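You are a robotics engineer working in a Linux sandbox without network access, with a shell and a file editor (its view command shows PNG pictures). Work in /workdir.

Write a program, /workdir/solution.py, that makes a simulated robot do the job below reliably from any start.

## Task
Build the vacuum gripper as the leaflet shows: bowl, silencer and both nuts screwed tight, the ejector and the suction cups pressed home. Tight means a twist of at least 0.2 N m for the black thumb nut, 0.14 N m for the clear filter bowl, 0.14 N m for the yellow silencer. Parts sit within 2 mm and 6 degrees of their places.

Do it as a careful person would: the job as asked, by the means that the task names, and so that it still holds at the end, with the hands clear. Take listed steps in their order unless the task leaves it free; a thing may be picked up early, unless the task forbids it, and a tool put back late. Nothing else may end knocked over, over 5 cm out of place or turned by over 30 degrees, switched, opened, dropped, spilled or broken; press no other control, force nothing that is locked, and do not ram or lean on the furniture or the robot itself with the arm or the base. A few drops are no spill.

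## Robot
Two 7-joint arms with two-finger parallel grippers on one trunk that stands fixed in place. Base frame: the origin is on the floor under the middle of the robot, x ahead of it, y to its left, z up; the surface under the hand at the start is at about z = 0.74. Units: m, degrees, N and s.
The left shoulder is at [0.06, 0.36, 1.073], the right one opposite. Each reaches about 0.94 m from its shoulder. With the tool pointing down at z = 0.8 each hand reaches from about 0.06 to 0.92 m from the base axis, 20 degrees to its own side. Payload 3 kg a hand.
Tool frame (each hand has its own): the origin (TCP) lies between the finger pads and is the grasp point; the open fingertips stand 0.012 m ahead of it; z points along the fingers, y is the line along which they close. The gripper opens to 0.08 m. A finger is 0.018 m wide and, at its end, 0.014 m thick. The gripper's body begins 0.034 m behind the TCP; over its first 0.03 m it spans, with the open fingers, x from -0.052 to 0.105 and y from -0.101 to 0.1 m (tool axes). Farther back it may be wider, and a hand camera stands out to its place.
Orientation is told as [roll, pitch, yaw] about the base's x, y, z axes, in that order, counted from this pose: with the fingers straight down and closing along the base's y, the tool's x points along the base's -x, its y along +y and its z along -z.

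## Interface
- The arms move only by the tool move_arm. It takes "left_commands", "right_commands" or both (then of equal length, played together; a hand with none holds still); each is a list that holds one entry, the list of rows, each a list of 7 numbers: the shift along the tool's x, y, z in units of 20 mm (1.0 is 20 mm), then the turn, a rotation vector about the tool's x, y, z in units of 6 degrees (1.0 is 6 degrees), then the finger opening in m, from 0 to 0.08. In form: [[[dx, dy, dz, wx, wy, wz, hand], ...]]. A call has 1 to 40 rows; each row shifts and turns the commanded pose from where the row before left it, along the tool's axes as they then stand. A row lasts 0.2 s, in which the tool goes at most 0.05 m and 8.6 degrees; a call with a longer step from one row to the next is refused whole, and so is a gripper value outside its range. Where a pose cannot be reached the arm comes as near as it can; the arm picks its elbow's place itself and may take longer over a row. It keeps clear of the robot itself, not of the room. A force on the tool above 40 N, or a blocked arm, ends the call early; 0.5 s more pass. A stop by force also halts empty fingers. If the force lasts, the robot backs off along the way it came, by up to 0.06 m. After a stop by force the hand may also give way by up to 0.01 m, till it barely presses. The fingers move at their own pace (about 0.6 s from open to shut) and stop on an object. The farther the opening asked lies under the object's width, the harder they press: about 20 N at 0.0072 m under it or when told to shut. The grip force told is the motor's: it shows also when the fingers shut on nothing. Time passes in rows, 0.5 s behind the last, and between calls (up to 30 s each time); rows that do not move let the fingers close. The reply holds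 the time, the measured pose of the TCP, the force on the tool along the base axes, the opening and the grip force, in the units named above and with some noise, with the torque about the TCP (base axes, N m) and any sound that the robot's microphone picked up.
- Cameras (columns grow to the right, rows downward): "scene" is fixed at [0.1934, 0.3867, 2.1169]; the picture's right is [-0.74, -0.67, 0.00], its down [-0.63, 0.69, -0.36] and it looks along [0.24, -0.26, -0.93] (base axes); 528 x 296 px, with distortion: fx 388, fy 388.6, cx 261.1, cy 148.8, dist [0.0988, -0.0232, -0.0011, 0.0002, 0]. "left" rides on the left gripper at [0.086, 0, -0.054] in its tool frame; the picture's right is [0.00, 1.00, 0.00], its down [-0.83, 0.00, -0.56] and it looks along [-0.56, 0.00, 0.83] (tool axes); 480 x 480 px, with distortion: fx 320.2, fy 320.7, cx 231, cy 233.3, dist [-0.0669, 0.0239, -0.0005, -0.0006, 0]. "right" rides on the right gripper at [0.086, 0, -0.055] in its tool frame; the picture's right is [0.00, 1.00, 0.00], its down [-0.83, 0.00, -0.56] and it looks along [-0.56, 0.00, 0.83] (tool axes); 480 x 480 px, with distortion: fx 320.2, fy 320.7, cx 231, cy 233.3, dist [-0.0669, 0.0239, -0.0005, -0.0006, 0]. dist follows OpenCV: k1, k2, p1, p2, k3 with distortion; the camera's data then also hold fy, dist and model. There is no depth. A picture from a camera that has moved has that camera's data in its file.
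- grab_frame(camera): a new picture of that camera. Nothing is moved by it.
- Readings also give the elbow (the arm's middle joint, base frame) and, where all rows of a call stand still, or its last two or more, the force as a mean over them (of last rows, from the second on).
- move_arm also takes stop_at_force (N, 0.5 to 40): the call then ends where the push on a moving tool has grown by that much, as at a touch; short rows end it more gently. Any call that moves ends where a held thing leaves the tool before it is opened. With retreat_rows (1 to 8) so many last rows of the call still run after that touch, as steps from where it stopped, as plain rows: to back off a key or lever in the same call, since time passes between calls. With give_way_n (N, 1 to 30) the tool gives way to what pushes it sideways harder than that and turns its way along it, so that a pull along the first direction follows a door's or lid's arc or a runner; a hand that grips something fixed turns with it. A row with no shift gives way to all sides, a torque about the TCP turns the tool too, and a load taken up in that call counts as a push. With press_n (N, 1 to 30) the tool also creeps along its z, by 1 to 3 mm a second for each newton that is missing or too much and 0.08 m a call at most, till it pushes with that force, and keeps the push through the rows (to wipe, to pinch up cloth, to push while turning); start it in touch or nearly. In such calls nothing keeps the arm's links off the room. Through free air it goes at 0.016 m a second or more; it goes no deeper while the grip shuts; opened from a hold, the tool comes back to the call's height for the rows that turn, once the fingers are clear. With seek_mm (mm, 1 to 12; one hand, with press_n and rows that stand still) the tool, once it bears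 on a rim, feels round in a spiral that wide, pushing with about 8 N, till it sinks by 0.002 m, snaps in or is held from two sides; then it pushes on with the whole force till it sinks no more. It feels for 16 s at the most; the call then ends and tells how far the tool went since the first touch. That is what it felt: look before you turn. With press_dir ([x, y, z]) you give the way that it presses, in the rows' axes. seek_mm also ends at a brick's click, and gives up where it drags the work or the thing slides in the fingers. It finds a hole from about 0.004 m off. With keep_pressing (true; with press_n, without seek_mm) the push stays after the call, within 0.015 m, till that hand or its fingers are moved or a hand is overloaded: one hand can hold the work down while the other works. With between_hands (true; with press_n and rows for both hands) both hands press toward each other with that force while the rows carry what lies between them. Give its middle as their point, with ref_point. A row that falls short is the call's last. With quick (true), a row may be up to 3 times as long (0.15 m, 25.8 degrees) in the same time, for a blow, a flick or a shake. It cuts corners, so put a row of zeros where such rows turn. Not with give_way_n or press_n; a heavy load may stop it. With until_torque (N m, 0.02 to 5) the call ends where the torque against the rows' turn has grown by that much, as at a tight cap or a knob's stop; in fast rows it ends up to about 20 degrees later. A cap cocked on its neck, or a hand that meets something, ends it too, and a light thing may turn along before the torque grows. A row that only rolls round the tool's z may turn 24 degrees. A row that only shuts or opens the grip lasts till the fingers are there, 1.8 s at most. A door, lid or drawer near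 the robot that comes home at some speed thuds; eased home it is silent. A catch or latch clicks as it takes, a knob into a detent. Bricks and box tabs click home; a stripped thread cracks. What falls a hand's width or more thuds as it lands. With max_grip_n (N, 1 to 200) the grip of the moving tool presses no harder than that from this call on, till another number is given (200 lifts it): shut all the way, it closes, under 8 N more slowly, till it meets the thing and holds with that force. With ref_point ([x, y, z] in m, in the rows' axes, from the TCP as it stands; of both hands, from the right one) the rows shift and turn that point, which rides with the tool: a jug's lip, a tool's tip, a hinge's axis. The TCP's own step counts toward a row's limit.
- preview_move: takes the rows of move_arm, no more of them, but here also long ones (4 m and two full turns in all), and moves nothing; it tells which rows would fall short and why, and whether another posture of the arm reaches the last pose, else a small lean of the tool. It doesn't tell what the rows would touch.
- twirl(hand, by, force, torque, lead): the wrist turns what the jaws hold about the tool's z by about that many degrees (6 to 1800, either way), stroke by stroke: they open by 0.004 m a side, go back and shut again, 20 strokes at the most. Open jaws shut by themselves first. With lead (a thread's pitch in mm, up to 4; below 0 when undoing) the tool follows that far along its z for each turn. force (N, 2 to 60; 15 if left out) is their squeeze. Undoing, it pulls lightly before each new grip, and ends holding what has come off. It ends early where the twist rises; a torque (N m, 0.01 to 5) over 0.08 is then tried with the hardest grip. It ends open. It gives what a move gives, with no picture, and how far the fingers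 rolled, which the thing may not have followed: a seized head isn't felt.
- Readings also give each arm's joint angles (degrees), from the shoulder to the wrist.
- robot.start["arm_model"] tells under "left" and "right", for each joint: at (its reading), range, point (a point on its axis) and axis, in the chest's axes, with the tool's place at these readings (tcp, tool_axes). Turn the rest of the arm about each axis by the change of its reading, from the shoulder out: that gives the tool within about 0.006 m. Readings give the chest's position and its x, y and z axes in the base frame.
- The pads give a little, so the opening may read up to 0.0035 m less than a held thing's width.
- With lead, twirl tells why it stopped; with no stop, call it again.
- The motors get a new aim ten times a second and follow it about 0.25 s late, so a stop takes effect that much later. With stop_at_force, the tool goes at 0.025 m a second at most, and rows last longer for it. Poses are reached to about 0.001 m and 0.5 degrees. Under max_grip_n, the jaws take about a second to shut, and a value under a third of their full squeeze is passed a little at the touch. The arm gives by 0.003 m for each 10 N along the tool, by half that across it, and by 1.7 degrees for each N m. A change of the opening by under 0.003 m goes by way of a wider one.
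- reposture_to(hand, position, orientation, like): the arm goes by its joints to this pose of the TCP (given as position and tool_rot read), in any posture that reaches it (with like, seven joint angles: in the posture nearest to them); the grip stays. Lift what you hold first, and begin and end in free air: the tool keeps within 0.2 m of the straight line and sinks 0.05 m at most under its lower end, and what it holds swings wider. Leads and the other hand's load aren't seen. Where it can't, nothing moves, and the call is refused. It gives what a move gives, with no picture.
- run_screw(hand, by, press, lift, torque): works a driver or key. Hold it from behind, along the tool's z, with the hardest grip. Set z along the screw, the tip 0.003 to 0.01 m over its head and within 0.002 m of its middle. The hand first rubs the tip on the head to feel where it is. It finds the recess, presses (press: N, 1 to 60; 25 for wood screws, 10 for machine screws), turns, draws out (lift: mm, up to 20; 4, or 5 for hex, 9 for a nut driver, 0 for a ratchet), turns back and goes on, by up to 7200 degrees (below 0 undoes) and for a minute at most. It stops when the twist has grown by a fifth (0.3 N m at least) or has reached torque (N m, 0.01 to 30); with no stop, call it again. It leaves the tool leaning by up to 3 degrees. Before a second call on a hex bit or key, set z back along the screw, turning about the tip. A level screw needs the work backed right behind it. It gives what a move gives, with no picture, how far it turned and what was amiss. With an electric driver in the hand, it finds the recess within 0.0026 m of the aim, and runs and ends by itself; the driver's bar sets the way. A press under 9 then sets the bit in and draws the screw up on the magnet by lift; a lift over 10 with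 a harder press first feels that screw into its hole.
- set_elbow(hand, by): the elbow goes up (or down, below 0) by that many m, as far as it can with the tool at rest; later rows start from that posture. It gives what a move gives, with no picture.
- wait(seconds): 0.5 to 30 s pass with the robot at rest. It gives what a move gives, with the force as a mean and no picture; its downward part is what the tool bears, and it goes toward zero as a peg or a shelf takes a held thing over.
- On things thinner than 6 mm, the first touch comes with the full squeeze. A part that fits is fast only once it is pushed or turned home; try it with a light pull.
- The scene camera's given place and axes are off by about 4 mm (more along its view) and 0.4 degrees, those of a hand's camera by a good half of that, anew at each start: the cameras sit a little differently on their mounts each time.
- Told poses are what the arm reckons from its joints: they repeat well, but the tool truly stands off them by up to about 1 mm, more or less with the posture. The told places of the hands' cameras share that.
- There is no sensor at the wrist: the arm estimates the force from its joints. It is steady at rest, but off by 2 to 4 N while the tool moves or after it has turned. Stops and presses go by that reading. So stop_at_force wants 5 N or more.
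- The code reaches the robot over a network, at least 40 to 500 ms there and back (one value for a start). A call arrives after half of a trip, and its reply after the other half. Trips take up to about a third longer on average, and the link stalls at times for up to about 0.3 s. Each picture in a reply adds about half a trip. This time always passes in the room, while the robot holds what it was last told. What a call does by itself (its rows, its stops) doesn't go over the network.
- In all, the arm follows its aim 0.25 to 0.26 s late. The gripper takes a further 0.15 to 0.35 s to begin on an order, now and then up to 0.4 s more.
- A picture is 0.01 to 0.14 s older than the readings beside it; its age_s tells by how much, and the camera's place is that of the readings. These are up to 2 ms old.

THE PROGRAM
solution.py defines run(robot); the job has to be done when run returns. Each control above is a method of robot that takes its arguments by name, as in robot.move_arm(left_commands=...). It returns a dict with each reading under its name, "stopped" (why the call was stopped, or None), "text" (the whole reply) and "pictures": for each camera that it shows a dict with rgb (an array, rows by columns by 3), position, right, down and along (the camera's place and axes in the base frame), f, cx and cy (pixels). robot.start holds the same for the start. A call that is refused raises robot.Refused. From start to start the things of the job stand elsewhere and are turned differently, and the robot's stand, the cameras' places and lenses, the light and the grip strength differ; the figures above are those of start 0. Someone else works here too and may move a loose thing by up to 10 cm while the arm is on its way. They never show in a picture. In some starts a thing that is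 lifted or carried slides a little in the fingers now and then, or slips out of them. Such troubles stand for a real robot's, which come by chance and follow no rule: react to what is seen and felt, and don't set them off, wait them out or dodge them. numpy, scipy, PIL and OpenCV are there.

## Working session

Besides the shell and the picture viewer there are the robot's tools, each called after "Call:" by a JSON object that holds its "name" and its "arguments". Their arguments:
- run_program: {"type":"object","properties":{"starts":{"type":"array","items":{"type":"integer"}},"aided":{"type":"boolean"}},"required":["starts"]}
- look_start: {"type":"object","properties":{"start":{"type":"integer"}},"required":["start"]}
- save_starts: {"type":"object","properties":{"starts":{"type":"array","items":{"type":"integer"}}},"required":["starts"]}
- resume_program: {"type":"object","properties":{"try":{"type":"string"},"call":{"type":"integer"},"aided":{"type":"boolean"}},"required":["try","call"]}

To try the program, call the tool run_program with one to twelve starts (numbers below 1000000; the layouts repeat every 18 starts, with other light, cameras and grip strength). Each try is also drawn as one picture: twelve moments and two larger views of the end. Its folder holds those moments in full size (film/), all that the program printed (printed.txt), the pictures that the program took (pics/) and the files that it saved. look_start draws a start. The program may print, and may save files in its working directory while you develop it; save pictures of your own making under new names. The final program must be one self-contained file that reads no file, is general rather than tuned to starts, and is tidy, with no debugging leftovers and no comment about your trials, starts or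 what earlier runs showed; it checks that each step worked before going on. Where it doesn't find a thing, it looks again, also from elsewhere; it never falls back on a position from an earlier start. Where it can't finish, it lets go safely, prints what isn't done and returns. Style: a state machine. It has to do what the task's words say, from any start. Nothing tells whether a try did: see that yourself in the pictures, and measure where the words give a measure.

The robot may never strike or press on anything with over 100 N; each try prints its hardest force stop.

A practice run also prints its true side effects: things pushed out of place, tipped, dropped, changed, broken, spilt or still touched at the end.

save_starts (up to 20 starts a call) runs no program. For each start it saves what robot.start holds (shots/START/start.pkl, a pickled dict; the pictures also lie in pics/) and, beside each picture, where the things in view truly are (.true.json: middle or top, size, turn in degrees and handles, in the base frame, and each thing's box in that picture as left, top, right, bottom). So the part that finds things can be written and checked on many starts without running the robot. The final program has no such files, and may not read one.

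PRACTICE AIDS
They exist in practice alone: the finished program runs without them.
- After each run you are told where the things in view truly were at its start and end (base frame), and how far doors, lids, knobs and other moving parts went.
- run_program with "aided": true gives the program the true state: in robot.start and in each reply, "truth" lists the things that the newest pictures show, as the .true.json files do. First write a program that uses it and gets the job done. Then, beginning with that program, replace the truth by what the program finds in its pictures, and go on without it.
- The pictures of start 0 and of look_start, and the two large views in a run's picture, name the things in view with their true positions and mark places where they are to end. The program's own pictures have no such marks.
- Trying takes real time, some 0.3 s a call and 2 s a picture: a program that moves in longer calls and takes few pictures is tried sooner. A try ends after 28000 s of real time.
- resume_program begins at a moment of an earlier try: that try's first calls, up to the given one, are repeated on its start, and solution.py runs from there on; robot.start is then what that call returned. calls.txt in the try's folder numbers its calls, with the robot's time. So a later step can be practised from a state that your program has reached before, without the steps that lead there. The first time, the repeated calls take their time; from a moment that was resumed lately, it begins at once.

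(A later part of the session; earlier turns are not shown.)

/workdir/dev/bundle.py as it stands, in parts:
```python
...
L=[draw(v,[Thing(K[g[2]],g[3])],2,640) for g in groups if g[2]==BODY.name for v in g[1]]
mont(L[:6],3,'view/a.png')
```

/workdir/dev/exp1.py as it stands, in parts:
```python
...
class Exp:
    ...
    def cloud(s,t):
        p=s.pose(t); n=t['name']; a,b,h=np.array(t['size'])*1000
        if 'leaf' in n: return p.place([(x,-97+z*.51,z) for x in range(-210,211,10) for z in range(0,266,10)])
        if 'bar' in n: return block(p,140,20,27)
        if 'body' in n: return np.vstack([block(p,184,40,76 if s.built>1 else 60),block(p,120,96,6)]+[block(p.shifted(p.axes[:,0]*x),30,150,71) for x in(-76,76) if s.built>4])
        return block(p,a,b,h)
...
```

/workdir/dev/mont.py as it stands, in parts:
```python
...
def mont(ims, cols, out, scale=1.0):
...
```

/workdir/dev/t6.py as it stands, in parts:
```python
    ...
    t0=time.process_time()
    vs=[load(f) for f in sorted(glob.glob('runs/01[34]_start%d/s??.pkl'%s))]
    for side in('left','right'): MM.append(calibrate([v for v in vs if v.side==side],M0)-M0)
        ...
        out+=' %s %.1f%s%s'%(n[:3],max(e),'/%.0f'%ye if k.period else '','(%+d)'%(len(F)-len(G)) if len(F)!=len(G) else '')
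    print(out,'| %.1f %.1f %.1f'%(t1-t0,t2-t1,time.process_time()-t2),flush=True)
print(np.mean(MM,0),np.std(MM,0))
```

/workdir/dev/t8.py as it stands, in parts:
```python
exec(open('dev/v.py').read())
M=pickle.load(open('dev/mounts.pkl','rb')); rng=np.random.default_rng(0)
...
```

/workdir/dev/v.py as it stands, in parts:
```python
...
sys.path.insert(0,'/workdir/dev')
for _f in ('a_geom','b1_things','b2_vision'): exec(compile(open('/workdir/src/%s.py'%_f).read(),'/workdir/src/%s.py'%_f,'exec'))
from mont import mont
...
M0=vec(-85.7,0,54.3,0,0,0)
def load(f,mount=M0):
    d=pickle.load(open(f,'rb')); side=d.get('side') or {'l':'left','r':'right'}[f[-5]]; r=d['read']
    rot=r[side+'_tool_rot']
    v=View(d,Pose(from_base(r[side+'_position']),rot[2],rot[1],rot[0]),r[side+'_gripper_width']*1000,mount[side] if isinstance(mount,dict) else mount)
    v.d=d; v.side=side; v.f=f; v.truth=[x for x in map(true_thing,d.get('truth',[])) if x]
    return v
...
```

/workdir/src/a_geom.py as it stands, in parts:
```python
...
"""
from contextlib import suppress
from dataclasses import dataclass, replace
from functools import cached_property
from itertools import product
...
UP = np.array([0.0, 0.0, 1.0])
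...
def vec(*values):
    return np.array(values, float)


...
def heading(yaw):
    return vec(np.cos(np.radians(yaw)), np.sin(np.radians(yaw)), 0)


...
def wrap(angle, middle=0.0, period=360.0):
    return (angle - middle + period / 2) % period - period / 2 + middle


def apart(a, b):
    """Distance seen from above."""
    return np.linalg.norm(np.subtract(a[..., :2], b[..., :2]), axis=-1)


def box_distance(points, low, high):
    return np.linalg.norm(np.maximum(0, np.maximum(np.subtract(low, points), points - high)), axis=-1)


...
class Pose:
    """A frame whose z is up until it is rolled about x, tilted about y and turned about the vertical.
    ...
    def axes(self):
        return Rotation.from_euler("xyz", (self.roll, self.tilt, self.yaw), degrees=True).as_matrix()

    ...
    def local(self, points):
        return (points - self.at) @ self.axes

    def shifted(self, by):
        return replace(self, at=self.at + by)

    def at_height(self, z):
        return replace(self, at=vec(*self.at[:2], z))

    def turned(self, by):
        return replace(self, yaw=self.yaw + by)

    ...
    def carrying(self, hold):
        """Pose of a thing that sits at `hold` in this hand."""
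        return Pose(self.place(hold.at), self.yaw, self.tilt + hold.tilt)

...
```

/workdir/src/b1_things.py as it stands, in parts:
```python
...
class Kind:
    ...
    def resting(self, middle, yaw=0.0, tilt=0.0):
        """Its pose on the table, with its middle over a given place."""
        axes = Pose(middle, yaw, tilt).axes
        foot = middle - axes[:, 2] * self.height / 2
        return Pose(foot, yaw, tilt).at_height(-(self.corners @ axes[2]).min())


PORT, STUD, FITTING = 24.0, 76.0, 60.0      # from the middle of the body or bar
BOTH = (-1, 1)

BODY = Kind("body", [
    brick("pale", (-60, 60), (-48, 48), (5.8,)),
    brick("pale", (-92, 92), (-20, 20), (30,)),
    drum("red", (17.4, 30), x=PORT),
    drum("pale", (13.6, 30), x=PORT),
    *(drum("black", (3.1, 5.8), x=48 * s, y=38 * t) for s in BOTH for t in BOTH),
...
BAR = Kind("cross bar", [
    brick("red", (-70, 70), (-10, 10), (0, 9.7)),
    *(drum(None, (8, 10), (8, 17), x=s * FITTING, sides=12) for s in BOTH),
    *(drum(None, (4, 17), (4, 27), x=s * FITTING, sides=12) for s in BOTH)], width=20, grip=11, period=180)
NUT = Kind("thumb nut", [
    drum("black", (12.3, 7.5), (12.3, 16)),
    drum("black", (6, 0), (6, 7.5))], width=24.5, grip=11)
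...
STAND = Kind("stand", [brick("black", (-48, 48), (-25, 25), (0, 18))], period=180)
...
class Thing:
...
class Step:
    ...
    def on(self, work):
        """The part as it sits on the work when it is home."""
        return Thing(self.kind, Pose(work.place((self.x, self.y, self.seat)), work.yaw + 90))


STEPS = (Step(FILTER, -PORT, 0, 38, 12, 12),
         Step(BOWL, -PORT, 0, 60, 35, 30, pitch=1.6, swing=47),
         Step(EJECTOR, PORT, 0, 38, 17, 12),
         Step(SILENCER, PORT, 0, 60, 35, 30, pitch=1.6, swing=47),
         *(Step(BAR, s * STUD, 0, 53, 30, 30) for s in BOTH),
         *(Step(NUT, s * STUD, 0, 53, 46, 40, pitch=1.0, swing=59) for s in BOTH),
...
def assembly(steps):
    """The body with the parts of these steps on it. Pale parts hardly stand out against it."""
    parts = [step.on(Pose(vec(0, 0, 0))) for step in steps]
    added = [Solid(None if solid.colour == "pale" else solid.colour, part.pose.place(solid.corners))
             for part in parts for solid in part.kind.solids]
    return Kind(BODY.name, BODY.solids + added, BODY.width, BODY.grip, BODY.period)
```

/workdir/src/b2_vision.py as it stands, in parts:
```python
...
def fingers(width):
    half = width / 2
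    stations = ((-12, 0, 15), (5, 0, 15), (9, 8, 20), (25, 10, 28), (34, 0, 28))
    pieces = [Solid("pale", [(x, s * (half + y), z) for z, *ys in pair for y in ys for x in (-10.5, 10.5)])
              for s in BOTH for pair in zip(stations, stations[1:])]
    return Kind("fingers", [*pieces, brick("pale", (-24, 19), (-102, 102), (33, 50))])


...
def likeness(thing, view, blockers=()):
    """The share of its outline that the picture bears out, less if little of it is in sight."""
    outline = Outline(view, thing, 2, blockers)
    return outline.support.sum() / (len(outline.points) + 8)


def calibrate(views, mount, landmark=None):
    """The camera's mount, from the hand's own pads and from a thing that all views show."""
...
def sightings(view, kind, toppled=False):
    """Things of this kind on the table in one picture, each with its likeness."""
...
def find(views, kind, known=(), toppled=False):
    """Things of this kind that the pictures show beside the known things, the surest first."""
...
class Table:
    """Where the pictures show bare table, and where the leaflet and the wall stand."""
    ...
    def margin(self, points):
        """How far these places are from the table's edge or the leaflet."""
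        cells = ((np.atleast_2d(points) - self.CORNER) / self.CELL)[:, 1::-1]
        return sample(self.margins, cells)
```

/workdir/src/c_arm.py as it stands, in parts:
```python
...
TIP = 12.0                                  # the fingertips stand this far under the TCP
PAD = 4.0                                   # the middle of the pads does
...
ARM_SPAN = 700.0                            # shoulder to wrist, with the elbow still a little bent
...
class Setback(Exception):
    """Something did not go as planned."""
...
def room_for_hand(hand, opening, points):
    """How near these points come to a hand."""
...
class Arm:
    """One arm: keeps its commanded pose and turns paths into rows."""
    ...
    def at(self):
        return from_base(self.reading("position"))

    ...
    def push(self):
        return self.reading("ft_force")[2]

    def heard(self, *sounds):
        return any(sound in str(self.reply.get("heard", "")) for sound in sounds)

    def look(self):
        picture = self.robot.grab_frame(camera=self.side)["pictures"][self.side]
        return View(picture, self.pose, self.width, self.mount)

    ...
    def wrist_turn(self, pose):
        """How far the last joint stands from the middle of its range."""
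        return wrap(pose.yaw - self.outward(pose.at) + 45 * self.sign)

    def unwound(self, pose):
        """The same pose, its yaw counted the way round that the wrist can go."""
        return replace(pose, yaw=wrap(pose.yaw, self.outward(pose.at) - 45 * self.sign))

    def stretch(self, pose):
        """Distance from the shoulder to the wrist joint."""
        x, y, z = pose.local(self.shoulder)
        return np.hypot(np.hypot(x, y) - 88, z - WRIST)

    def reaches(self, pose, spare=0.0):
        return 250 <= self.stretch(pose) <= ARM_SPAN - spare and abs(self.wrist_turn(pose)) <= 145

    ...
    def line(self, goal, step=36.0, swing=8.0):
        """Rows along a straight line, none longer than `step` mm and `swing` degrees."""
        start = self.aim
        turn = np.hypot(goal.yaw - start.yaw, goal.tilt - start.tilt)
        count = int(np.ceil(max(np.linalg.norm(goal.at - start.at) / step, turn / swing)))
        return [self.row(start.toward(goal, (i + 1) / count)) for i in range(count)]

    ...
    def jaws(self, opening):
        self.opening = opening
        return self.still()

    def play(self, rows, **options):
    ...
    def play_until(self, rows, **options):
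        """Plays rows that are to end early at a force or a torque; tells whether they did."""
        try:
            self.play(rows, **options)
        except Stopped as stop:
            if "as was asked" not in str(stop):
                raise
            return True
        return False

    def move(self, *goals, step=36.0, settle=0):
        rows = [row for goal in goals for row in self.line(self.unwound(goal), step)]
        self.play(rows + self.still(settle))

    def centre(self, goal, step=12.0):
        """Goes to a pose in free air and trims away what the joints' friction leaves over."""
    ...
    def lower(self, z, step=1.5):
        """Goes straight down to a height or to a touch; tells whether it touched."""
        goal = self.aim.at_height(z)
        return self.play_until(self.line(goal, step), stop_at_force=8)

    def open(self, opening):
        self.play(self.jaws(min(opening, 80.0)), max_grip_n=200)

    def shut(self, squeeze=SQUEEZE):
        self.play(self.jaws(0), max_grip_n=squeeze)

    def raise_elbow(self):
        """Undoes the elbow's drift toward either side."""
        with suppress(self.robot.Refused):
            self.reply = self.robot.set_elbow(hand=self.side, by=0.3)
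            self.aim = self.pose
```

```bash
cd /workdir; python - <<'E'
p='src/c_arm.py'; s=open(p).read()
s=s.replace('''        return self.play_until(self.line(goal, step), stop_at_force=8)
''','''        touched = self.play_until(self.line(goal, step), stop_at_force=8)
        if touched:
            self.aim = goal.at_height(self.at[2])
        return touched
''')
s=s.replace('''if "as was asked" not in str(stop):''','''if "asked" not in str(stop) and "torque" not in str(stop):''')
open(p,'w').write(s)
E
cat > src/d_bench.py <<'E'

# ---------------------------------------------------------------- planning

TRAVEL = 140.0      # height of the TCP at which a hand and its load clear everything on the table


def cheapest(options, penalty):
    """The option with the least cost and penalty together, from pairs of cost and option."""
    least, choice = np.inf, None
    for cost, option in sorted(options, key=lambda pair: pair[0]):
        if cost >= least:
            break
        cost += penalty(option)
        if cost < least:
            least, choice = cost, option
    if choice is None:
        raise Setback("there is no room or no reach for the next move")
    return choice


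def crowding(room, enough=12.0):
    return np.inf if room < 2 else 2 * max(0.0, enough - room) ** 2


def hand_at(point, yaw, tilt=0.0):
    """The hand's pose with the middle of its pads on a point."""
    hand = Pose(point, yaw, tilt)
    return hand.shifted(PAD * hand.axes[:, 2])


class Bench:
    """What is known to stand on the table, and the moves that there is room for."""

    def __init__(self, arms):
        self.arms = arms
        self.table = None
        self.work = None        # the body, with what has been put on it
        self.loose = []         # everything else
        self.chance = np.random.default_rng(0)

    @property
    def things(self):
        return [self.work, *self.loose]

    def obstacles(self, *but):
        things = (*self.things, self.table.leaflet, self.table.wall)
        return np.vstack([thing.surface for thing in things if thing not in but])

    def take_stock(self, views, mounted):
        """Finds the work and the parts that are not yet on it."""
        self.table = self.table or Table(views)
        kind = assembly(mounted)
        found = find(views, kind)[:1]
        if self.work:
            found.append(fit(Thing(kind, self.work.pose), views, (4, 4, 0, 3, 0)))
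        if not found:
            raise Setback("the body is not in sight")
        self.work = max(found, key=lambda work: sum(likeness(work, view) for view in views))
        self.loose = []
        for kind, count in Counter([STAND, *(step.kind for step in STEPS if step not in mounted)]).items():
            self.loose += find(views, kind, [*self.things, self.table.leaflet])[:count]

    def spot(self, thing, view, blockers=()):
        """Corrects a thing's pose from a close view; tells how far off it was."""
        before = Thing(thing.kind, thing.kind.resting(thing.middle, thing.pose.yaw, thing.pose.tilt))
        blockers = [*blockers, *(other for other in self.things if other is not thing)]
        fits = [fit(before, [view], (4, 4, 0.7, 4 if thing.kind.period else 0, 0), blockers, reach=16)]
        fits += [seen for _, seen in sightings(view, thing.kind) if 3 < apart(seen.middle, fits[0].middle) < 25]
        best = max(fits, key=lambda seen: likeness(seen, view, blockers))
        if likeness(best, view, blockers) < 0.33:
            raise Setback(f"the {thing.kind.name} is not where it was")
        thing.pose = best.pose
        return apart(best.middle, before.middle)

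    def site(self, step, view, blockers=()):
        """Where a step's part belongs, from a close view. A bar has some play, and its fittings with it."""
        self.spot(self.work, view, blockers)
        site = step.on(self.work.pose).pose
        if step.y:
            bar = Thing(BAR, Pose(self.work.pose.place((step.x, 0, BLOCK)), site.yaw))
            bar = fit(bar, [view], (0.5, 0.5, 0, 1.5, 0), [self.work, *blockers], reach=6)
            site = Pose(bar.pose.place((step.y, 0, 0)), site.yaw)
        return site.at_height(0)

    def work_place(self):
        """A place for the body where both arms can work on it, each from its own side."""
        body, points = self.work.pose, self.obstacles(self.work)
        options = []
        for x, y, yaw in product(range(330, 700, 10), range(-100, 161, 10), range(75, 106, 5)):
            place = Pose(vec(x, y, 0), wrap(yaw, body.yaw, 180))
            cost = 0.5 * max(0, abs(x - 500) - 70) + 1.5 * max(0, abs(y) - 70) + 2 * abs(yaw - 90)
            options.append((cost + 0.1 * apart(place.at, body.at), place))

        def penalty(place):
            near = place.local(points[apart(points, place.at) < 260])
            sites = [step.on(place).pose for step in STEPS if step.y]
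            if (self.table.margin(place.place(BODY.solids[0].corners)).min() < 15
                    or max(arm.stretch(site) for arm in self.arms for site in sites) > ARM_SPAN - 10):
                return np.inf
            around = box_distance(abs(near), (0, 0, 0), (95, 75, 400)).min(initial=99)
            under_cameras = box_distance(abs(near), (150, 0, 32), (220, 25, 400)).min(initial=99)
            return 0.1 * crowding(around - 8, enough=30) + 30 * (under_cameras < 4)

        return cheapest(options, penalty)

    def grasp(self, things, whim=0.0):
        """The best arm, thing and pose of the hand for taking one of these things; `whim` varies the choice."""
        options = []
        for arm, thing in product(self.arms, things):
            kind, pose = thing.kind, thing.pose.at_height(0)
            for turn, tilt, along in product(range(0, 360, 180 if kind.period else 15),
                                             range(0, -16 if kind.period else -31, -5),
                                             (35, -35) if kind is BAR else (0,)):
                point = pose.turned(turn).place((along, 0, kind.grip - 0.08 * tilt))
                hand = arm.unwound(hand_at(point, pose.yaw + turn, tilt))
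                if arm.reaches(hand):
                    cost = -3 * tilt + 0.1 * abs(arm.wrist_turn(hand) - 25 * arm.sign) + 0.03 * arm.stretch(hand)
                    options.append((cost + 10 * (along < 0) + whim * self.chance.random(), (arm, thing, hand)))
        points = {thing: self.obstacles(thing) for thing in things}

        def penalty(option):
            _, thing, hand = option
            return crowding(room_for_hand(hand, thing.kind.width + 16, points[thing]))

        return cheapest(options, penalty)

    def yaw_at(self, arm, site, hold, opening, turns):
        """The best of these turns from the site's yaw, for a hand that has the site at `hold`."""
        points, options = self.obstacles(), []
        points = points[(apart(points, site.at) > 16) & (points[:, 2] > BLOCK + BAR.top + 2)]
        for turn in turns:
            hand = site.turned(turn).hand_for(hold)
            if arm.reaches(hand):
                facing = heading(hand.yaw) @ (self.work.pose.at - site.at)
                options.append((0.15 * abs(arm.wrist_turn(hand)) - 0.2 * facing, hand))
        return cheapest(options, lambda hand: crowding(2 + room_for_hand(hand, opening, points))).yaw

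    def way(self, start, goal, height=TRAVEL):
        """Poses that lead over the things on the table and stay in front of the leaflet."""
        def drawn_back(pose):
            leaflet = self.table.leaflet.pose
            return pose.shifted(-heading(leaflet.yaw) * max(0.0, leaflet.local(pose.at)[0] + 70))

        up, over = (pose.at_height(max(height, pose.at[2])) for pose in (start, goal))
        if self.table is None:
            return [up, over, goal]
        return [up, drawn_back(up), drawn_back(over), over, goal]

E
cat > src/e_job.py <<'E'

# ---------------------------------------------------------------- the job

# Where the hands look from: x, z and tilt, then y for the left hand and for the right one.
STATIONS = ((432, 278, 12, 420, -300), (432, 278, 12, 170, -50), (575, 282, 10, 80, -150),
            (701, 288, 5, 200, -50), (701, 288, 5, 480, -300), (575, 282, 10, 320, -340))
PATIENCE = 8        # setbacks allowed on one step
TOLERANCE = 2.0     # a part is home if it is no higher than this


class Job:
    """The state machine. Each state is a method that acts, checks and returns the next state."""

    def __init__(self, robot):
        self.arms = Arm(robot, "left"), Arm(robot, "right")
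        self.bench = Bench(self.arms)
        self.todo = list(STEPS)
        self.mounted = []           # steps whose parts are on the work, home or not
        self.placed = self.calibrated = False
        self.setbacks = self.surveys = 0
        self.arm = self.arms[0]     # the one that works on the part
        self.load = None            # the thing in its fingers, as it stood on the table
        self.hold = None            # that thing's pose in the hand
        self.site = None            # where the part goes
        self.foot = None            # the part's height on the work, as last felt

    @property
    def step(self):
        return self.todo[0]

    def run(self):
        state = self.survey
        while state:
            try:
                state = state()
            except Setback as setback:
                print(f"Setback in {state.__name__}: {setback}")
                self.setbacks += 1
                state = self.recover if self.setbacks <= PATIENCE else self.finish

    # ---- moves that several states use

    def other(self, arm):
        return self.arms[arm is self.arms[0]]

    def travel(self, arm, goal, settle=0):
        arm.move(*self.bench.way(arm.aim, goal), settle=settle)

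    def park(self, arm):
        if apart(arm.aim.at, arm.rest.at) > 10:
            self.travel(arm, arm.rest)
            arm.raise_elbow()

    def look_from(self, arm, pose):
        self.travel(arm, pose, settle=3)
        return arm.look()

    def pick(self, things):
        """Grips one of these things where it stands."""
        for _ in range(3):
            arm, thing, hand = self.bench.grasp(things, whim=10 * self.setbacks)
            self.arm, before = arm, thing.pose.at_height(0)
            self.park(self.other(arm))
            arm.opening = thing.kind.width + 16
            if self.bench.spot(thing, self.look_from(arm, hand.at_height(85))) < 7:
                break
        kind, pose = thing.kind, thing.pose.at_height(0)
        turn = wrap(pose.yaw - before.yaw, 0, 180) if kind.period else 0
        hand = Pose(Pose(pose.at, turn).place(hand.at - before.at), hand.yaw + turn, hand.tilt)
        arm.move(hand.at_height(kind.height + TIP + 8), step=15)
        self.grip(hand, kind)
        self.load, self.hold = thing, Pose(arm.pose.local(pose.at) * (1, 0, 1), 0, -hand.tilt)

    def grip(self, hand, kind):
        """Brings the open fingers down around a thing and shuts them on it."""
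        if self.arm.lower(hand.at[2], step=4):
            raise Setback(f"the fingers met something on their way to the {kind.name}")
        self.arm.centre(hand)
        self.arm.shut()
        self.check_grip(kind)

    def holds(self, kind):
        return -4.5 < self.arm.width - kind.width < 2.5

    def check_grip(self, kind):
        if not self.holds(kind):
            raise Setback(f"the {kind.name} is not in the fingers")

    def hand_for(self, foot):
        """The hand's pose with the held part over its site, its foot at this height."""
        return self.arm.unwound(self.site.at_height(foot).hand_for(self.hold))

    def slide_on(self):
        """Lowers the held part till it bears; tells how far it went."""
        before = self.foot
        self.arm.lower(self.hand_for(self.step.rest - 4).at[2])
        self.foot = self.arm.at[2] - self.hand_for(0).at[2]
        return before - self.foot

    def wiggle(self, radius):
        """Circles the part on the rim that it bears on, with a light push."""
        arm, rows = self.arm, []
        middle = arm.aim.carrying(self.hold).shifted(-1.5 * UP)
        for angle in range(0, 406, 45):
            part = middle.shifted(radius * heading(angle)).turned(radius * heading(2 * angle)[1])
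            rows += arm.line(part.hand_for(self.hold))
        arm.play(rows + arm.line(middle.hand_for(self.hold)))

    def turning_hand(self, swing):
        """The hand's pose on a threaded part, turned by a share of its swing."""
        step = self.step
        hand = hand_at(self.site.at + UP * (self.foot + step.kind.grip + 1.5), self.site.yaw)
        return self.arm.unwound(hand).turned(swing * step.swing)

    # ---- states

    def survey(self):
        """Looks over the whole table with both hands, each time from other places."""
        shift = 30 * min(self.surveys, 1) * (heading(120 * self.surveys) + (-1, 1, 0))
        self.surveys += 1
        views = []
        for arm in self.arms:
            self.park(self.other(arm))
            arm.opening = 80.0
            own = [self.look_from(arm, Pose(vec(x, ys[arm.sign < 0], z) + shift, 0, tilt))
                   for x, z, tilt, *ys in STATIONS]
            if not self.calibrated:
                arm.mount = calibrate(own, arm.mount)
            views += own
        self.bench.take_stock(views, self.mounted)
        return self.choose

    def choose(self):
        if not self.todo:
            return self.finish
        if not self.placed:
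            return self.place_body
        if not self.calibrated:
            return self.calibrate_cameras
        return self.check if self.step in self.mounted else self.fetch

    def place_body(self):
        """Sets the body down between the arms."""
        body = self.bench.work
        place = self.bench.work_place()
        self.pick([body])
        arm = self.arm
        goal = Pose(place.at, arm.aim.yaw + wrap(place.yaw - body.pose.yaw, 0, 180)).hand_for(self.hold)
        if not arm.reaches(goal):
            goal = Pose(place.at, goal.yaw + 180).hand_for(self.hold)
        arm.move(*self.bench.way(arm.aim, goal.shifted(8 * UP), height=goal.at[2] + 62), step=20)
        arm.move(goal, step=3)
        self.check_grip(body.kind)
        arm.open(body.kind.width + 16)
        body.pose = Pose(place.at, arm.aim.yaw + self.load_turn)
        self.load, self.placed = None, True
        return self.choose

    def calibrate_cameras(self):
        """Each hand looks at the body from three sides, which shows how its camera sits."""
        body = self.bench.work
        for arm in (self.arm, self.other(self.arm)):
            self.park(self.other(arm))
            arm.opening, views = 56.0, []
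            for turn in (-70, 0, 70):
                yaw = arm.outward(body.pose.at) - arm.sign * (45 + turn)
                views.append(self.look_from(arm, Pose(body.pose.at + 150 * UP, yaw)))
            self.bench.spot(body, views[1])
            arm.mount = calibrate(views, arm.mount, body)
        self.calibrated = True
        return self.choose

    def fetch(self):
        kind = self.step.kind
        parts = [thing for thing in self.bench.loose if thing.kind is kind]
        if not parts:
            raise Setback(f"no {kind.name} is in sight")
        self.pick(parts)
        return self.aim

    def aim(self):
        """Carries the part over its site and looks where exactly that is."""
        arm, step = self.arm, self.step
        site = step.on(self.bench.work.pose).pose
        turns = range(0, 360, step.kind.period or 15)
        yaw = self.bench.yaw_at(arm, site, self.hold, step.kind.width + 9, turns)
        view = self.look_from(arm, Pose(site.at, yaw).at_height(92).hand_for(self.hold))
        self.check_grip(step.kind)
        seen = self.bench.site(step, view, [Thing(step.kind, arm.pose.carrying(self.hold))])
        self.site = seen.turned(yaw - site.yaw)
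        return self.insert

    def insert(self):
        """Lowers the part into or onto its site, and wiggles it where it catches."""
        step, radius = self.step, 1.0
        self.foot = step.entry + 3
        self.arm.move(self.hand_for(step.entry + 14), step=12)
        if self.arm.lower(self.hand_for(self.foot).at[2], step=3):
            raise Setback(f"the {step.kind.name} touched too early")
        self.arm.centre(self.hand_for(self.foot))
        self.slide_on()
        while self.foot > step.rest + 1.2 and radius < 3.5:
            self.wiggle(radius)
            radius = 1.0 if self.slide_on() > 3 else radius + 1
        self.check_grip(step.kind)
        if self.foot > max(step.rest + 1.2, step.entry - 12):
            raise Setback(f"the {step.kind.name} does not go on")
        return self.press if step.seat < step.rest and not step.pitch else self.release

    def press(self):
        """Pushes the part on in small steps till it has snapped in. The arm yields outward as it pushes."""
        arm, start, snapped = self.arm, self.arm.aim, False
        outward, home = heading(arm.outward(start.at)), self.hand_for(self.step.seat).at[2]
        for z in np.arange(start.at[2] - 2, home - 12, -2):
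            arm.move(start.at_height(z).shifted(-0.35 * max(0.0, arm.at[2] - z - 1) * outward))
            if snapped or arm.push > 22 or arm.at[2] < home - 3:
                break
            snapped = arm.heard("snap", "click")
        arm.move(start.at_height(arm.at[2]))
        return self.release

    def release(self):
        arm = self.arm
        arm.move(arm.aim.at_height(arm.at[2]))
        arm.open(self.step.kind.width + 9)
        if self.load:
            self.bench.loose.remove(self.load)
            self.mounted.append(self.step)
            self.load = None
        arm.move(arm.aim.at_height(105), step=12)
        return self.steady if self.step.pitch else self.check

    def steady(self):
        """One hand holds the body by its far end, and the other gets ready to turn the part."""
        step, work = self.step, self.bench.work
        self.arm = arm = self.arms[int(work.pose.place((step.x, 0, 0))[1] < work.pose.at[1])]
        holder, far_end = self.other(arm), vec(-np.sign(step.x) * STUD, 0, 0)
        self.park(arm)
        holder.opening = 40.0

        def facing(either):
            return wrap(work.pose.yaw, -90 * either.sign, 180)

        def holding(tilt):
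            hand = Pose(work.pose.place(far_end), facing(holder), tilt).at_height(50 if step.kind is NUT else 45)
            return hand.shifted((8 if step.kind is NUT else 5) * hand.axes[:, 2])

        self.bench.spot(work, self.look_from(holder, holding(0).at_height(110)))
        points = self.bench.obstacles(work)
        hand = cheapest([(abs(tilt + 30), holding(tilt)) for tilt in (-30, -26, -22)],
                        lambda hand: crowding(2 + room_for_hand(hand, 40, points)))
        holder.move(hand.at_height(90))
        holder.raise_elbow()
        holder.centre(hand)
        holder.shut()
        if holder.width < 3:
            raise Setback("the holding hand missed the stud")
        arm.opening = step.kind.width + 9
        view = self.look_from(arm, Pose(step.on(work.pose).pose.at, facing(arm)).at_height(110))
        self.site = replace(self.bench.site(step, view, [Thing(fingers(holder.width), holder.pose)]), yaw=facing(arm))
        arm.move(self.turning_hand(0).shifted(25 * UP), step=12)
        self.grip(self.turning_hand(0), step.kind)
        return self.run_down

    def run_down(self):
        """Spins the part down its thread with quick, light strokes, to just short of its seat."""
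        arm, step, rows = self.arm, self.step, []
        lead = step.pitch * 2 * step.swing / 360
        count = int((min(self.foot, step.rest) - step.seat) / lead) - 1
        for stroke in range(count):
            rows += arm.jaws(step.kind.width + 7) + arm.line(self.turning_hand(1), swing=23.8)
            rows += arm.jaws(step.kind.width - 5.5)
            rows += arm.line(self.turning_hand(-1).shifted(-UP * (1.5 if stroke < 3 else 0.3)), swing=23.8)
            self.foot -= lead
            if stroke % 3 == 2 or stroke == count - 1:
                arm.play(rows, max_grip_n=200)
                self.check_grip(step.kind)
                rows = []
        return self.tighten

    def tighten(self):
        """Turns on till the twist has risen in two strokes running, then till the fingers slip on the part."""
        arm, step = self.arm, self.step
        risen = 0
        for stroke in range(16):
            arm.open(step.kind.width + 7)
            arm.play(arm.line(replace(arm.aim, yaw=self.turning_hand(1).yaw), swing=23.8))
            arm.centre(self.turning_hand(1))
            arm.shut()
            self.check_grip(step.kind)
            self.foot = max(step.seat, self.foot - step.pitch * 2 * step.swing / 360)
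            rows = arm.line(arm.aim.turned(-2 * step.swing), swing=16)
            if risen < 2:
                risen = risen + 1 if arm.play_until(rows, until_torque=0.25) else 0
            else:
                arm.play(rows)
                risen += 1
            if risen == 4:
                break
        arm.open(step.kind.width + 9)
        arm.move(self.turning_hand(0))
        arm.move(arm.aim.at_height(110), step=12)
        self.other(arm).open(40)
        self.tight = risen == 4
        return self.check

    def check(self):
        """Feels with the fingertips whether the part is there and home."""
        arm, step, kind = self.arm, self.step, self.step.kind
        self.park(self.other(arm))
        site = step.on(self.bench.work.pose).pose
        self.hold = Pose(-UP * (kind.top + TIP))
        yaw = self.bench.yaw_at(arm, site, self.hold, kind.width / 2, range(0, 360, kind.period or 15))
        arm.opening = kind.width + 9
        self.site = self.bench.site(step, self.look_from(arm, Pose(site.at, yaw).at_height(115))).turned(yaw - site.yaw)
        arm.open(kind.width / 2)
        arm.move(self.hand_for(step.entry + 4), step=12)
        arm.lower(self.hand_for(step.seat - 8).at[2], step=2)
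        self.foot = arm.at[2] - TIP - kind.top
        arm.move(arm.aim.shifted(8 * UP))
        if self.foot < step.seat - 2.5:
            self.mounted.remove(step)
            raise Setback(f"the {kind.name} is not on the work")
        if self.foot > step.seat + TOLERANCE or (step.pitch and not self.tight):
            self.setbacks += 1
            print(f"The {kind.name} is not home yet")
            if self.setbacks > PATIENCE:
                return self.finish
            return self.steady if step.pitch and self.foot < step.rest + 1.2 else self.take_again
        self.bench.work.kind = assembly(self.mounted)
        self.todo.pop(0)
        self.setbacks, self.tight = 0, False
        return self.choose

    def take_again(self):
        """Grips a part that stands too high on the work."""
        arm, kind = self.arm, self.step.kind
        self.hold = Pose(vec(-35 * (kind is BAR), 0, -kind.grip - PAD))
        arm.open(kind.width + 12)
        arm.move(self.hand_for(self.foot).at_height(arm.aim.at[2] + 20), step=12)
        self.grip(self.hand_for(self.foot), kind)
        return self.insert

    def let_go(self):
        """Puts back what the working hand has taken, opens both hands and lifts them clear."""
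        for arm in (self.arm, self.other(self.arm)):
            if arm is self.arm and self.load:
                load, self.load = self.load, None
                if self.holds(load.kind):
                    self.travel(arm, self.taken_at.shifted(15 * UP))
                    arm.lower(self.taken_at.at[2] - 3)
            arm.open(max(arm.opening, arm.width + 10))
            arm.move(arm.aim.at_height(max(TRAVEL, arm.aim.at[2])), step=12)

    def recover(self):
        self.let_go()
        return self.survey

    def finish(self):
        for action in (self.let_go, *(partial(self.park, arm) for arm in self.arms)):
            with suppress(Setback):
                action()
        left = ", ".join(step.kind.name for step in self.todo)
        print(f"Not done: {left}." if left else "The vacuum gripper is built.")


def run(robot):
    Job(robot).run()
E
python - <<'E'
p='/workdir/src/e_job.py'; s=open(p).read()
s=s.replace('''        arm = self.arm
        goal = Pose(place.at, arm.aim.yaw + wrap(place.yaw - body.pose.yaw, 0, 180)).hand_for(self.hold)
''','''        arm = self.arm
        goal = Pose(place.at, wrap(place.yaw, arm.aim.yaw, 180)).hand_for(self.hold)
''')
s=s.replace("body.pose = Pose(place.at, arm.aim.yaw + self.load_turn)","body.pose = Pose(place.at, body.pose.yaw + goal.yaw - self.taken_at.yaw)")
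s=s.replace('''        self.load, self.hold = thing, Pose(arm.pose.local(pose.at) * (1, 0, 1), 0, -hand.tilt)
''','''        self.load, self.taken_at = thing, hand
        self.hold = Pose(arm.pose.local(pose.at) * (1, 0, 1), 0, -hand.tilt)
''')
s=s.replace('''        self.hold = None            # that''','''        self.taken_at = None        # the hand's pose when it took that thing
        self.tight = False
        self.hold = None            # that''')
open(p,'w').write(s)
p='/workdir/src/a_geom.py'; s=open(p).read()
s=s.replace("from contextlib","from collections import Counter\nfrom contextlib").replace("import cached_property","import cached_property, partial")
open(p,'w').write(s)
p='/workdir/src/b1_things.py'; s=open(p).read()
s=s.replace("BOTH = (-1, 1)","BLOCK = 30.0                                # height of the body's top face\nBOTH = (-1, 1)")
open(p,'w').write(s)
E
cat > dev/t9.py <<'E'
# offline: stock taking + work place + grasp plans on the survey pictures
exec(open('dev/v.py').read())
for _f in ('c_arm','d_bench','e_job'): exec(compile(open('/workdir/src/%s.py'%_f).read(),'/workdir/src/%s.py'%_f,'exec'))
class R: pass
ims=[]
for s in map(int,sys.argv[1:]):
    R.start=pickle.load(open('shots/%d/start.pkl'%(s%18),'rb')); arms=Arm(R,'left'),Arm(R,'right'); B=Bench(arms)
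    vs=[load(f) for f in sorted(glob.glob('runs/01[34]_start%d/s??.pkl'%s))]
    for side in('left','right'): calibrate([v for v in vs if v.side==side],M0)
    t0=time.process_time(); B.take_stock(vs,[]); t1=time.process_time(); P=B.work_place(); t2=time.process_time()
    out='%d n%d place %s %.0f |'%(s%18,len(B.loose),P.at[:2],P.yaw)
    im=np.uint8(np.clip(B.table.margins*3,0,120)+100*(B.table.margins>0))[...,None].repeat(3,2)
    def dots(pts,c):
        for p in ((pts-Table.CORNER)/5).astype(int):
            if 0<=p[0]<240 and 0<=p[1]<340: im[p[0],p[1]]=c
    dots(B.obstacles(),(0,0,200))
    a,t,h=B.grasp([B.work]); B.work.pose=P; dots(B.work.surface,(0,160,0)); ims.append(im[::-1,::-1])
    for i,st in enumerate(STEPS):
        a,t,h=B.grasp([t for t in B.loose if t.kind is st.kind]); room=room_for_hand(h,t.kind.width+16,B.obstacles(t))
        hold=Pose(h.local(t.pose.at_height(0).at),0,-h.tilt); B.loose.remove(t)
        y=B.yaw_at(a,st.on(P).pose,hold,t.kind.width+9,range(0,360,t.kind.period or 15)); B.work.kind=assembly(STEPS[:i+1])
        out+=' %s%d%s>%d'%(a.side[0].upper(),h.tilt,'(%d)'%room if room<12 else '',wrap(y))
    print(out,'| %.1f %.1f %.1f'%(t1-t0,t2-t1,time.process_time()-t2),flush=True)
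mont(ims,5,'view/a.png')
E
python dev/t9.py $(seq 18 35)
```

```text
0 n13 place [370.  30.] 270 | L0>-90 R0>105 R0>90 R0>90 L0>-180 L0>-180 L0>-90 L0>120 R0>-30 R0>-150 L0>30 R0>105 | 1.3 3.1 1.1Traceback (most recent call last):
  File "/workdir/dev/t9.py", line 21, in <module>
    y=B.yaw_at(a,st.on(P).pose,hold,t.kind.width+9,range(0,360,t.kind.period or 15)); B.work.kind=assembly(STEPS[:i+1])
  File "/workdir/src/d_bench.py", line 136, in yaw_at
    return cheapest(options, lambda hand: crowding(2 + room_for_hand(hand, opening, points))).yaw
           ~~~~~~~~^^^^^^^^^^^^^^^^^^^^^^^^^^^^^^^^^^^^^^^^^^^^^^^^^^^^^^^^^^^^^^^^^^^^^^^^^^
  File "/workdir/src/d_bench.py", line 17, in cheapest
    raise Setback("there is no room or no reach for the next move")
Setback: there is no room or no reach for the next move
```

```bash
cd /workdir; sed -i 's/^        y=B.yaw_at/        if "-v" in os.environ.get("V",""): print(i,a.side,h,[(a.wrist_turn(st.on(P).pose.turned(u).hand_for(hold)),a.stretch(st.on(P).pose.turned(u).hand_for(hold))) for u in(0,180)],P)\n        y=B.yaw_at/' dev/t9.py; V=-v python dev/t9.py 19 2>&1 | cut -c1-400 | head; python - <<'E'
import pickle
s=pickle.load(open('/workdir/shots/0/start.pkl','rb'))
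print(s['arm_model'])
E
```

```text
0 left Pose(at=array([785.58,  82.18,  44.  ]), yaw=np.float64(-46.149035818111585), tilt=0, roll=0.0) [(np.float64(-94.7779478040029), np.float64(313.1464746527542)), (np.float64(85.2220521959971), np.float64(313.14647465275414))] Pose(at=array([360., 130.,   0.]), yaw=np.float64(89.99999999999999), tilt=0.0, roll=0.0)
1 right Pose(at=array([411.09, -13.2 ,  32.  ]), yaw=np.float64(62.7594720702528), tilt=0, roll=0.0) [(np.float64(77.76441866585117), np.float64(470.62858860898933)), (np.float64(-102.23558133414883), np.float64(470.62858860898933))] Pose(at=array([360., 130.,   0.]), yaw=np.float64(89.99999999999999), tilt=0.0, roll=0.0)
2 left Pose(at=array([648.03,  10.  ,  44.  ]), yaw=np.float64(-51.4811181433453), tilt=0, roll=0.0) [(np.float64(-100.55550758463897), np.float64(284.811904476563)), (np.float64(79.44449241536108), np.float64(284.811904476563))] Pose(at=array([360., 130.,   0.]), yaw=np.float64(89.99999999999999), tilt=0.0, roll=0.0)
3 right Pose(at=array([ 495.32, -177.22,   40.  ]), yaw=np.float64(45.88988370384408), tilt=0, roll=0.0) [(np.float64(75.26295072162327), np.float64(510.2693391408021)), (np.float64(-104.73704927837673), np.float64(510.2693391408021))] Pose(at=array([360., 130.,   0.]), yaw=np.float64(89.99999999999999), tilt=0.0, roll=0.0)
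4 left Pose(at=array([546.85, 383.67,  15.  ]), yaw=np.float64(-15.984724334989089), tilt=0, roll=0.0) [(np.float64(-85.92613176641817), np.float64(327.0879132885378)), (np.float64(87.38174278500605), np.float64(374.70759297128484))] Pose(at=array([360., 130.,   0.]), yaw=np.float64(89.99999999999999), tilt=0.0, roll=0.0)
5 left Pose(at=array([791.72, 224.14,  15.  ]), yaw=np.float64(-2.956954287592744), tilt=0, roll=0.0) [(np.float64(-104.87293683413725), np.float64(233.1907312924265)), (np.float64(69.66175796633001), np.float64(292.33745218472774))] Pose(at=array([360., 130.,   0.]), yaw=np.float64(89.99999999999999), tilt=0.0, roll=0.0)
6 left Pose(at=array([733.41, 399.83,  15.  ]), yaw=np.float64(-21.470221195187484), tilt=0, roll=0.0) [(np.float64(-89.46313480217168), np.float64(347.9648731437717)), (np.float64(90.53686519782832), np.float64(347.9648731437717))] Pose(at=array([360., 130.,   0.]), yaw=np.float64(89.99999999999999), tilt=0.0, roll=0.0)
7 left Pose(at=array([774.7 , 286.13,  15.  ]), yaw=np.float64(-21.73962323116482), tilt=0, roll=0.0) [(np.float64(-107.85746284140077), np.float64(259.3098142526107)), (np.float64(72.14253715859923), np.float64(259.3098142526107))] Pose(at=array([360., 130.,   0.]), yaw=np.float64(89.99999999999999), tilt=0.0, roll=0.0)
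8 left Pose(at=array([492.73,  17.95,  17.  ]), yaw=np.float64(-59.142899147108864), tilt=0, roll=0.0) [(np.float64(-94.66164134411889), np.float64(389.58046456077443)), (np.float64(85.33835865588117), np.float64(389.5804645607744))] Pose(at=array([360., 130.,   0.]), yaw=np.float64(89.99999999999999), tilt=0.0, roll=0.0)
9 right Pose(at=array([ 580.61, -164.47,   17.  ]), yaw=np.float64(47.90872157287552), tilt=0, roll=0.0) [(np.float64(75.09218395099089), np.float64(395.46923991128847)), (np.float64(-104.90781604900911), np.float64(395.46923991128847))] Pose(at=array([360., 130.,   0.]), yaw=np.float64(89.99999999999999), tilt=0.0, roll=0.0)
{'left': {'at': [14.38, -3.8, 6.16, 128.51, 0.41, 55.38, 20.32], 'range': [[-164.0, 164.0], [-99.0, 99.0], [-164.0, 164.0], [6.0, 174.0], [-164.0, 164.0], [-33.0, 179.0], [-209.0, 119.0]], 'point': [[0.06, 0.36, 0.0], [0.06, 0.36, 0.0], [0.0397, 0.3652, 0.3153], [0.1168, 0.3363, 0.3207], [0.4567, 0.2102, 0.1697], [0.4567, 0.2102, 0.1697], [0.5391, 0.1798, 0.0626]], 'axis': [[0.0, 0.0, -1.0], [0.2484, 0.9687, 0.0], [0.0641, -0.0164, -0.9978], [0.3506, 0.9365, 0.0071], [-0.771, 0.2844, 0.5698], [0.3468, 0.9379, 0.0012], [0.0014, -0.0018, 1.0]], 'slides': [False, False, False, False, False, False, False], 'tcp': [0.539, 0.18, -0.0374], 'tool_axes': [[-1.0, -0.0004, 0.0014], [-0.0004, 1.0, 0.0018], [-0.0014, 0.0018, -1.0]]}, 'right': {'at': [7.89, 7.17, 4.73, 110.25, -0.67, 62.62, 12.87], 'range': [[-164.0, 164.0], [-99.0, 99.0], [-164.0, 164.0], [6.0, 174.0], [-164.0, 164.0], [-33.0, 179.0], [-209.0, 119.0]], 'point': [[0.06, -0.36, 0.0], [0.06, -0.36, 0.0], [0.099, -0.3546, 0.3135], [0.1789, -0.3367, 0.3033], [0.5485, -0.2531, 0.1998], [0.5485, -0.2531, 0.1998], [0.6343, -0.2335, 0.0928]], 'axis': [[0.0, 0.0, 1.0], [-0.1373, 0.9905,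 0.0], [0.1236, 0.0171, 0.9922], [-0.2178, 0.9759, 0.0103], [0.8655, 0.198, -0.4601], [-0.2231, 0.9748, -0.0002], [-0.0002, -0.0002, -1.0]], 'slides': [False, False, False, False, False, False, False], 'tcp': [0.6342, -0.2335, -0.0072], 'tool_axes': [[-1.0, -0.0003, 0.0002], [-0.0003, 1.0, -0.0002], [-0.0002, -0.0002, -1.0]]}}
```

```bash
cd /workdir; python - <<'E'
p='src/d_bench.py'; s=open(p).read()
a=s.index("        body, points = self.work.pose, self.obstacles(self.work)"); b=s.index("    def grasp(")
s=s[:a]+'''        body, points = self.work.pose, self.obstacles(self.work)
        last = np.vstack([points[:1], *(thing.surface for thing in self.loose if thing.kind in (NUT, CUP))])
        options = []
        for x, y, yaw in product(range(330, 700, 10), range(-100, 161, 10), range(75, 106, 5)):
            cost = 0.5 * max(0, abs(x - 520) - 70) + 1.0 * max(0, abs(y) - 70) + 2 * abs(yaw - 90)
            options.append((cost + 0.1 * apart(vec(x, y), body.at), Pose(vec(x, y, 0), yaw)))

        @cache
        def near(x, y):
            return [cloud[apart(cloud, vec(x, y)) < 230] for cloud in (points, last)]

        def penalty(place):
            anything, after_bars = (abs(place.local(cloud)) for cloud in near(*place.at[:2]))
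            room = min(box_distance(anything, (0, 0, 0), (92, 48, 400)).min(initial=99),
                       box_distance(after_bars, (0, 0, 0), (95, 75, 400)).min(initial=99))
            sites = (step.on(place).pose.at for step in STEPS if step.y)
            if (room < 10 or self.table.margin(place.place(BODY.solids[0].corners)).min() < 15
                    or not all(arm.reaches(Pose(at, -45 * arm.sign), 10) for at in sites for arm in self.arms)):
                return np.inf
            under_cameras = box_distance(anything, (150, 0, 32), (220, 25, 400)).min(initial=99) < 4
            return 0.08 * crowding(room, enough=32) + 20 * under_cameras

        return cheapest(options, penalty)

'''+s[b:]
s=s.replace("crowding(2 + room_for_hand(hand, opening, points))).yaw","crowding(2 + max(0, room_for_hand(hand, opening, points)))).yaw")
open(p,'w').write(s)
p='src/a_geom.py'; s=open(p).read()
s=s.replace("import cached_property, partial","import cache, cached_property, partial")
open(p,'w').write(s)
p='src/c_arm.py'; s=open(p).read()
s=s.replace("return 250 <= self.stretch(pose) <= ARM_SPAN - spare","return 250 + spare <= self.stretch(pose) <= ARM_SPAN - spare")
open(p,'w').write(s)
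E
python dev/t9.py $(seq 18 35)
```

```text
0 n13 place [400.  70.] 90 | L0>-90 R0>90 R0>105 R0>105 L0>0 L0>0 L0>135 L0>-75 R0>105 R0>75 L0>-105 R0>-30 | 1.4 0.8 1.1
1 n13 place [340.  30.] 85 | L0>-95 L0>-95 L0>-95 R0>100 L0>-5 L0>-5 L0>115 L0>-95 L0>145 R0>70 R0>-155 L-10>-125 | 1.4 1.9 1.2
2 n13 place [420. 110.] 90 | L0>-75 R0>90 L0>-75 R0>105 L0>0 L0>0 L0>45 L0>-75 R0>105 R0>75 R0>-150 R-5(11)>-30 | 1.3 1.3 1.3
3 n13 place [370.  10.] 90 | R0>90 R0>90 R0>90 L0>-90 L0>0 L0>-180 L0>120 R0>-120 L0>150 R0>75 L0(10)>-105 R0>-30 | 1.2 1.6 1.2
4 n13 place [430.  70.] 90 | R0>90 L0>-90 R0>90 R0>90 L0>0 L0>0 L0>45 L0(11)>-75 R0>105 L0>30 R0>-150 R0>-30 | 1.4 0.2 1.2
5 n13 place [500.  70.] 90 | R0>90 R0>90 R-20>90 R-20>90 L0>0 L0>0 L0>60 L0>-75 R0>105 R0>75 R0>-150 R0>-30 | 1.5 0.1 1.0
6 n13 place [580.  70.] 90 | R0>90 R0>90 L0>-75 R0>90 L0>0 L0>0 L0>60 L0(8)>-75 R0>105 R0>75 L0>-105 R-10>-30 | 1.5 1.1 1.9
7 n13 place [450.  20.] 90 | L0>-90 L0>-90 L0>-90 L0>-90 L0>0 L0>0 L0>135 L0>-75 L0>150 L0(10)>30 L-5>-105 R-10>-30 | 1.4 0.2 1.2
8 n13 place [480. 150.] 90 | R-5>90 L0>-75 L0>-75 L0>-75 L0>0 L0>0 L0>60 L0>-75 R0>105 R0>75 R0>-150 R-25>-30 | 1.3 1.5 1.1
9 n13 place [550.  90.] 90 | L0>-75 L0>-75 L0>-75 R0>90 L0>0 L0>0 L0>60 L0>-75 R0>105 R0>75 R0>-150 R0>-30 | 1.4 0.5 1.2
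10 n13 place [430.  70.] 90 | L0>-90 R0>90 R0>90 R0>90 L0>0 L0>0 L0>45 L0>-75 R0>105 L0>30 R0>-150 R0(10)>-30 | 1.4 0.4 1.4
11 n13 place [560.  90.] 90 | L0>-75 R0>90 R0>90 R0>90 L0>0 L0>0 L0>60 L0>-75 R0>105 R0>75 R0>-150 R0>-30 | 1.4 0.4 1.1
12 n13 place [610.  30.] 80 | R0>80 R0>80 L0>-70 R0>80 L0>-10 L0>-10 L0>50 L0>-70 L0>140 L0>20 R0>-160 R0>-40 | 1.3 1.2 1.3
13 n13 place [550.  90.] 90 | R0>90 R0>90 R0>90 R0>90 L0>0 L0>0 L0>60 L0>-75 L0>150 R0>75 R0>-150 L0>-60 | 1.3 0.3 1.2
14 n13 place [400. -20.] 90 | L0>-90 R0>90 L0>-90 L0>-90 L0>0 L0>0 L0>120 L0>-90 R0>105 R0>75 L-5(11)>-105 R-10>-30 | 1.2 1.1 1.3
15 n13 place [520.  90.] 90 | R0>90 R0>90 L0>-75 R0>90 L0>0 L0>0 L0>60 L0>-75 R0>105 R0>75 R0>-150 R0>-30 | 1.5 0.5 1.1
16 n13 place [340. -30.] 95 | R0>95 R0>95 R0>95 R0>95 L0(10)>-175 R0>5 L0>125 L0>-85 R0>110 R0>80 R0>-145 R0>-25 | 1.4 1.8 1.1
17 n13 place [560.  90.] 90 | L0>-75 L0>-75 L0>-75 R0>90 L0>0 L0>0 L0>60 L0>-75 R0>105 L0>30 R0>-150 R0>-30 | 1.2 0.4 1.1
```

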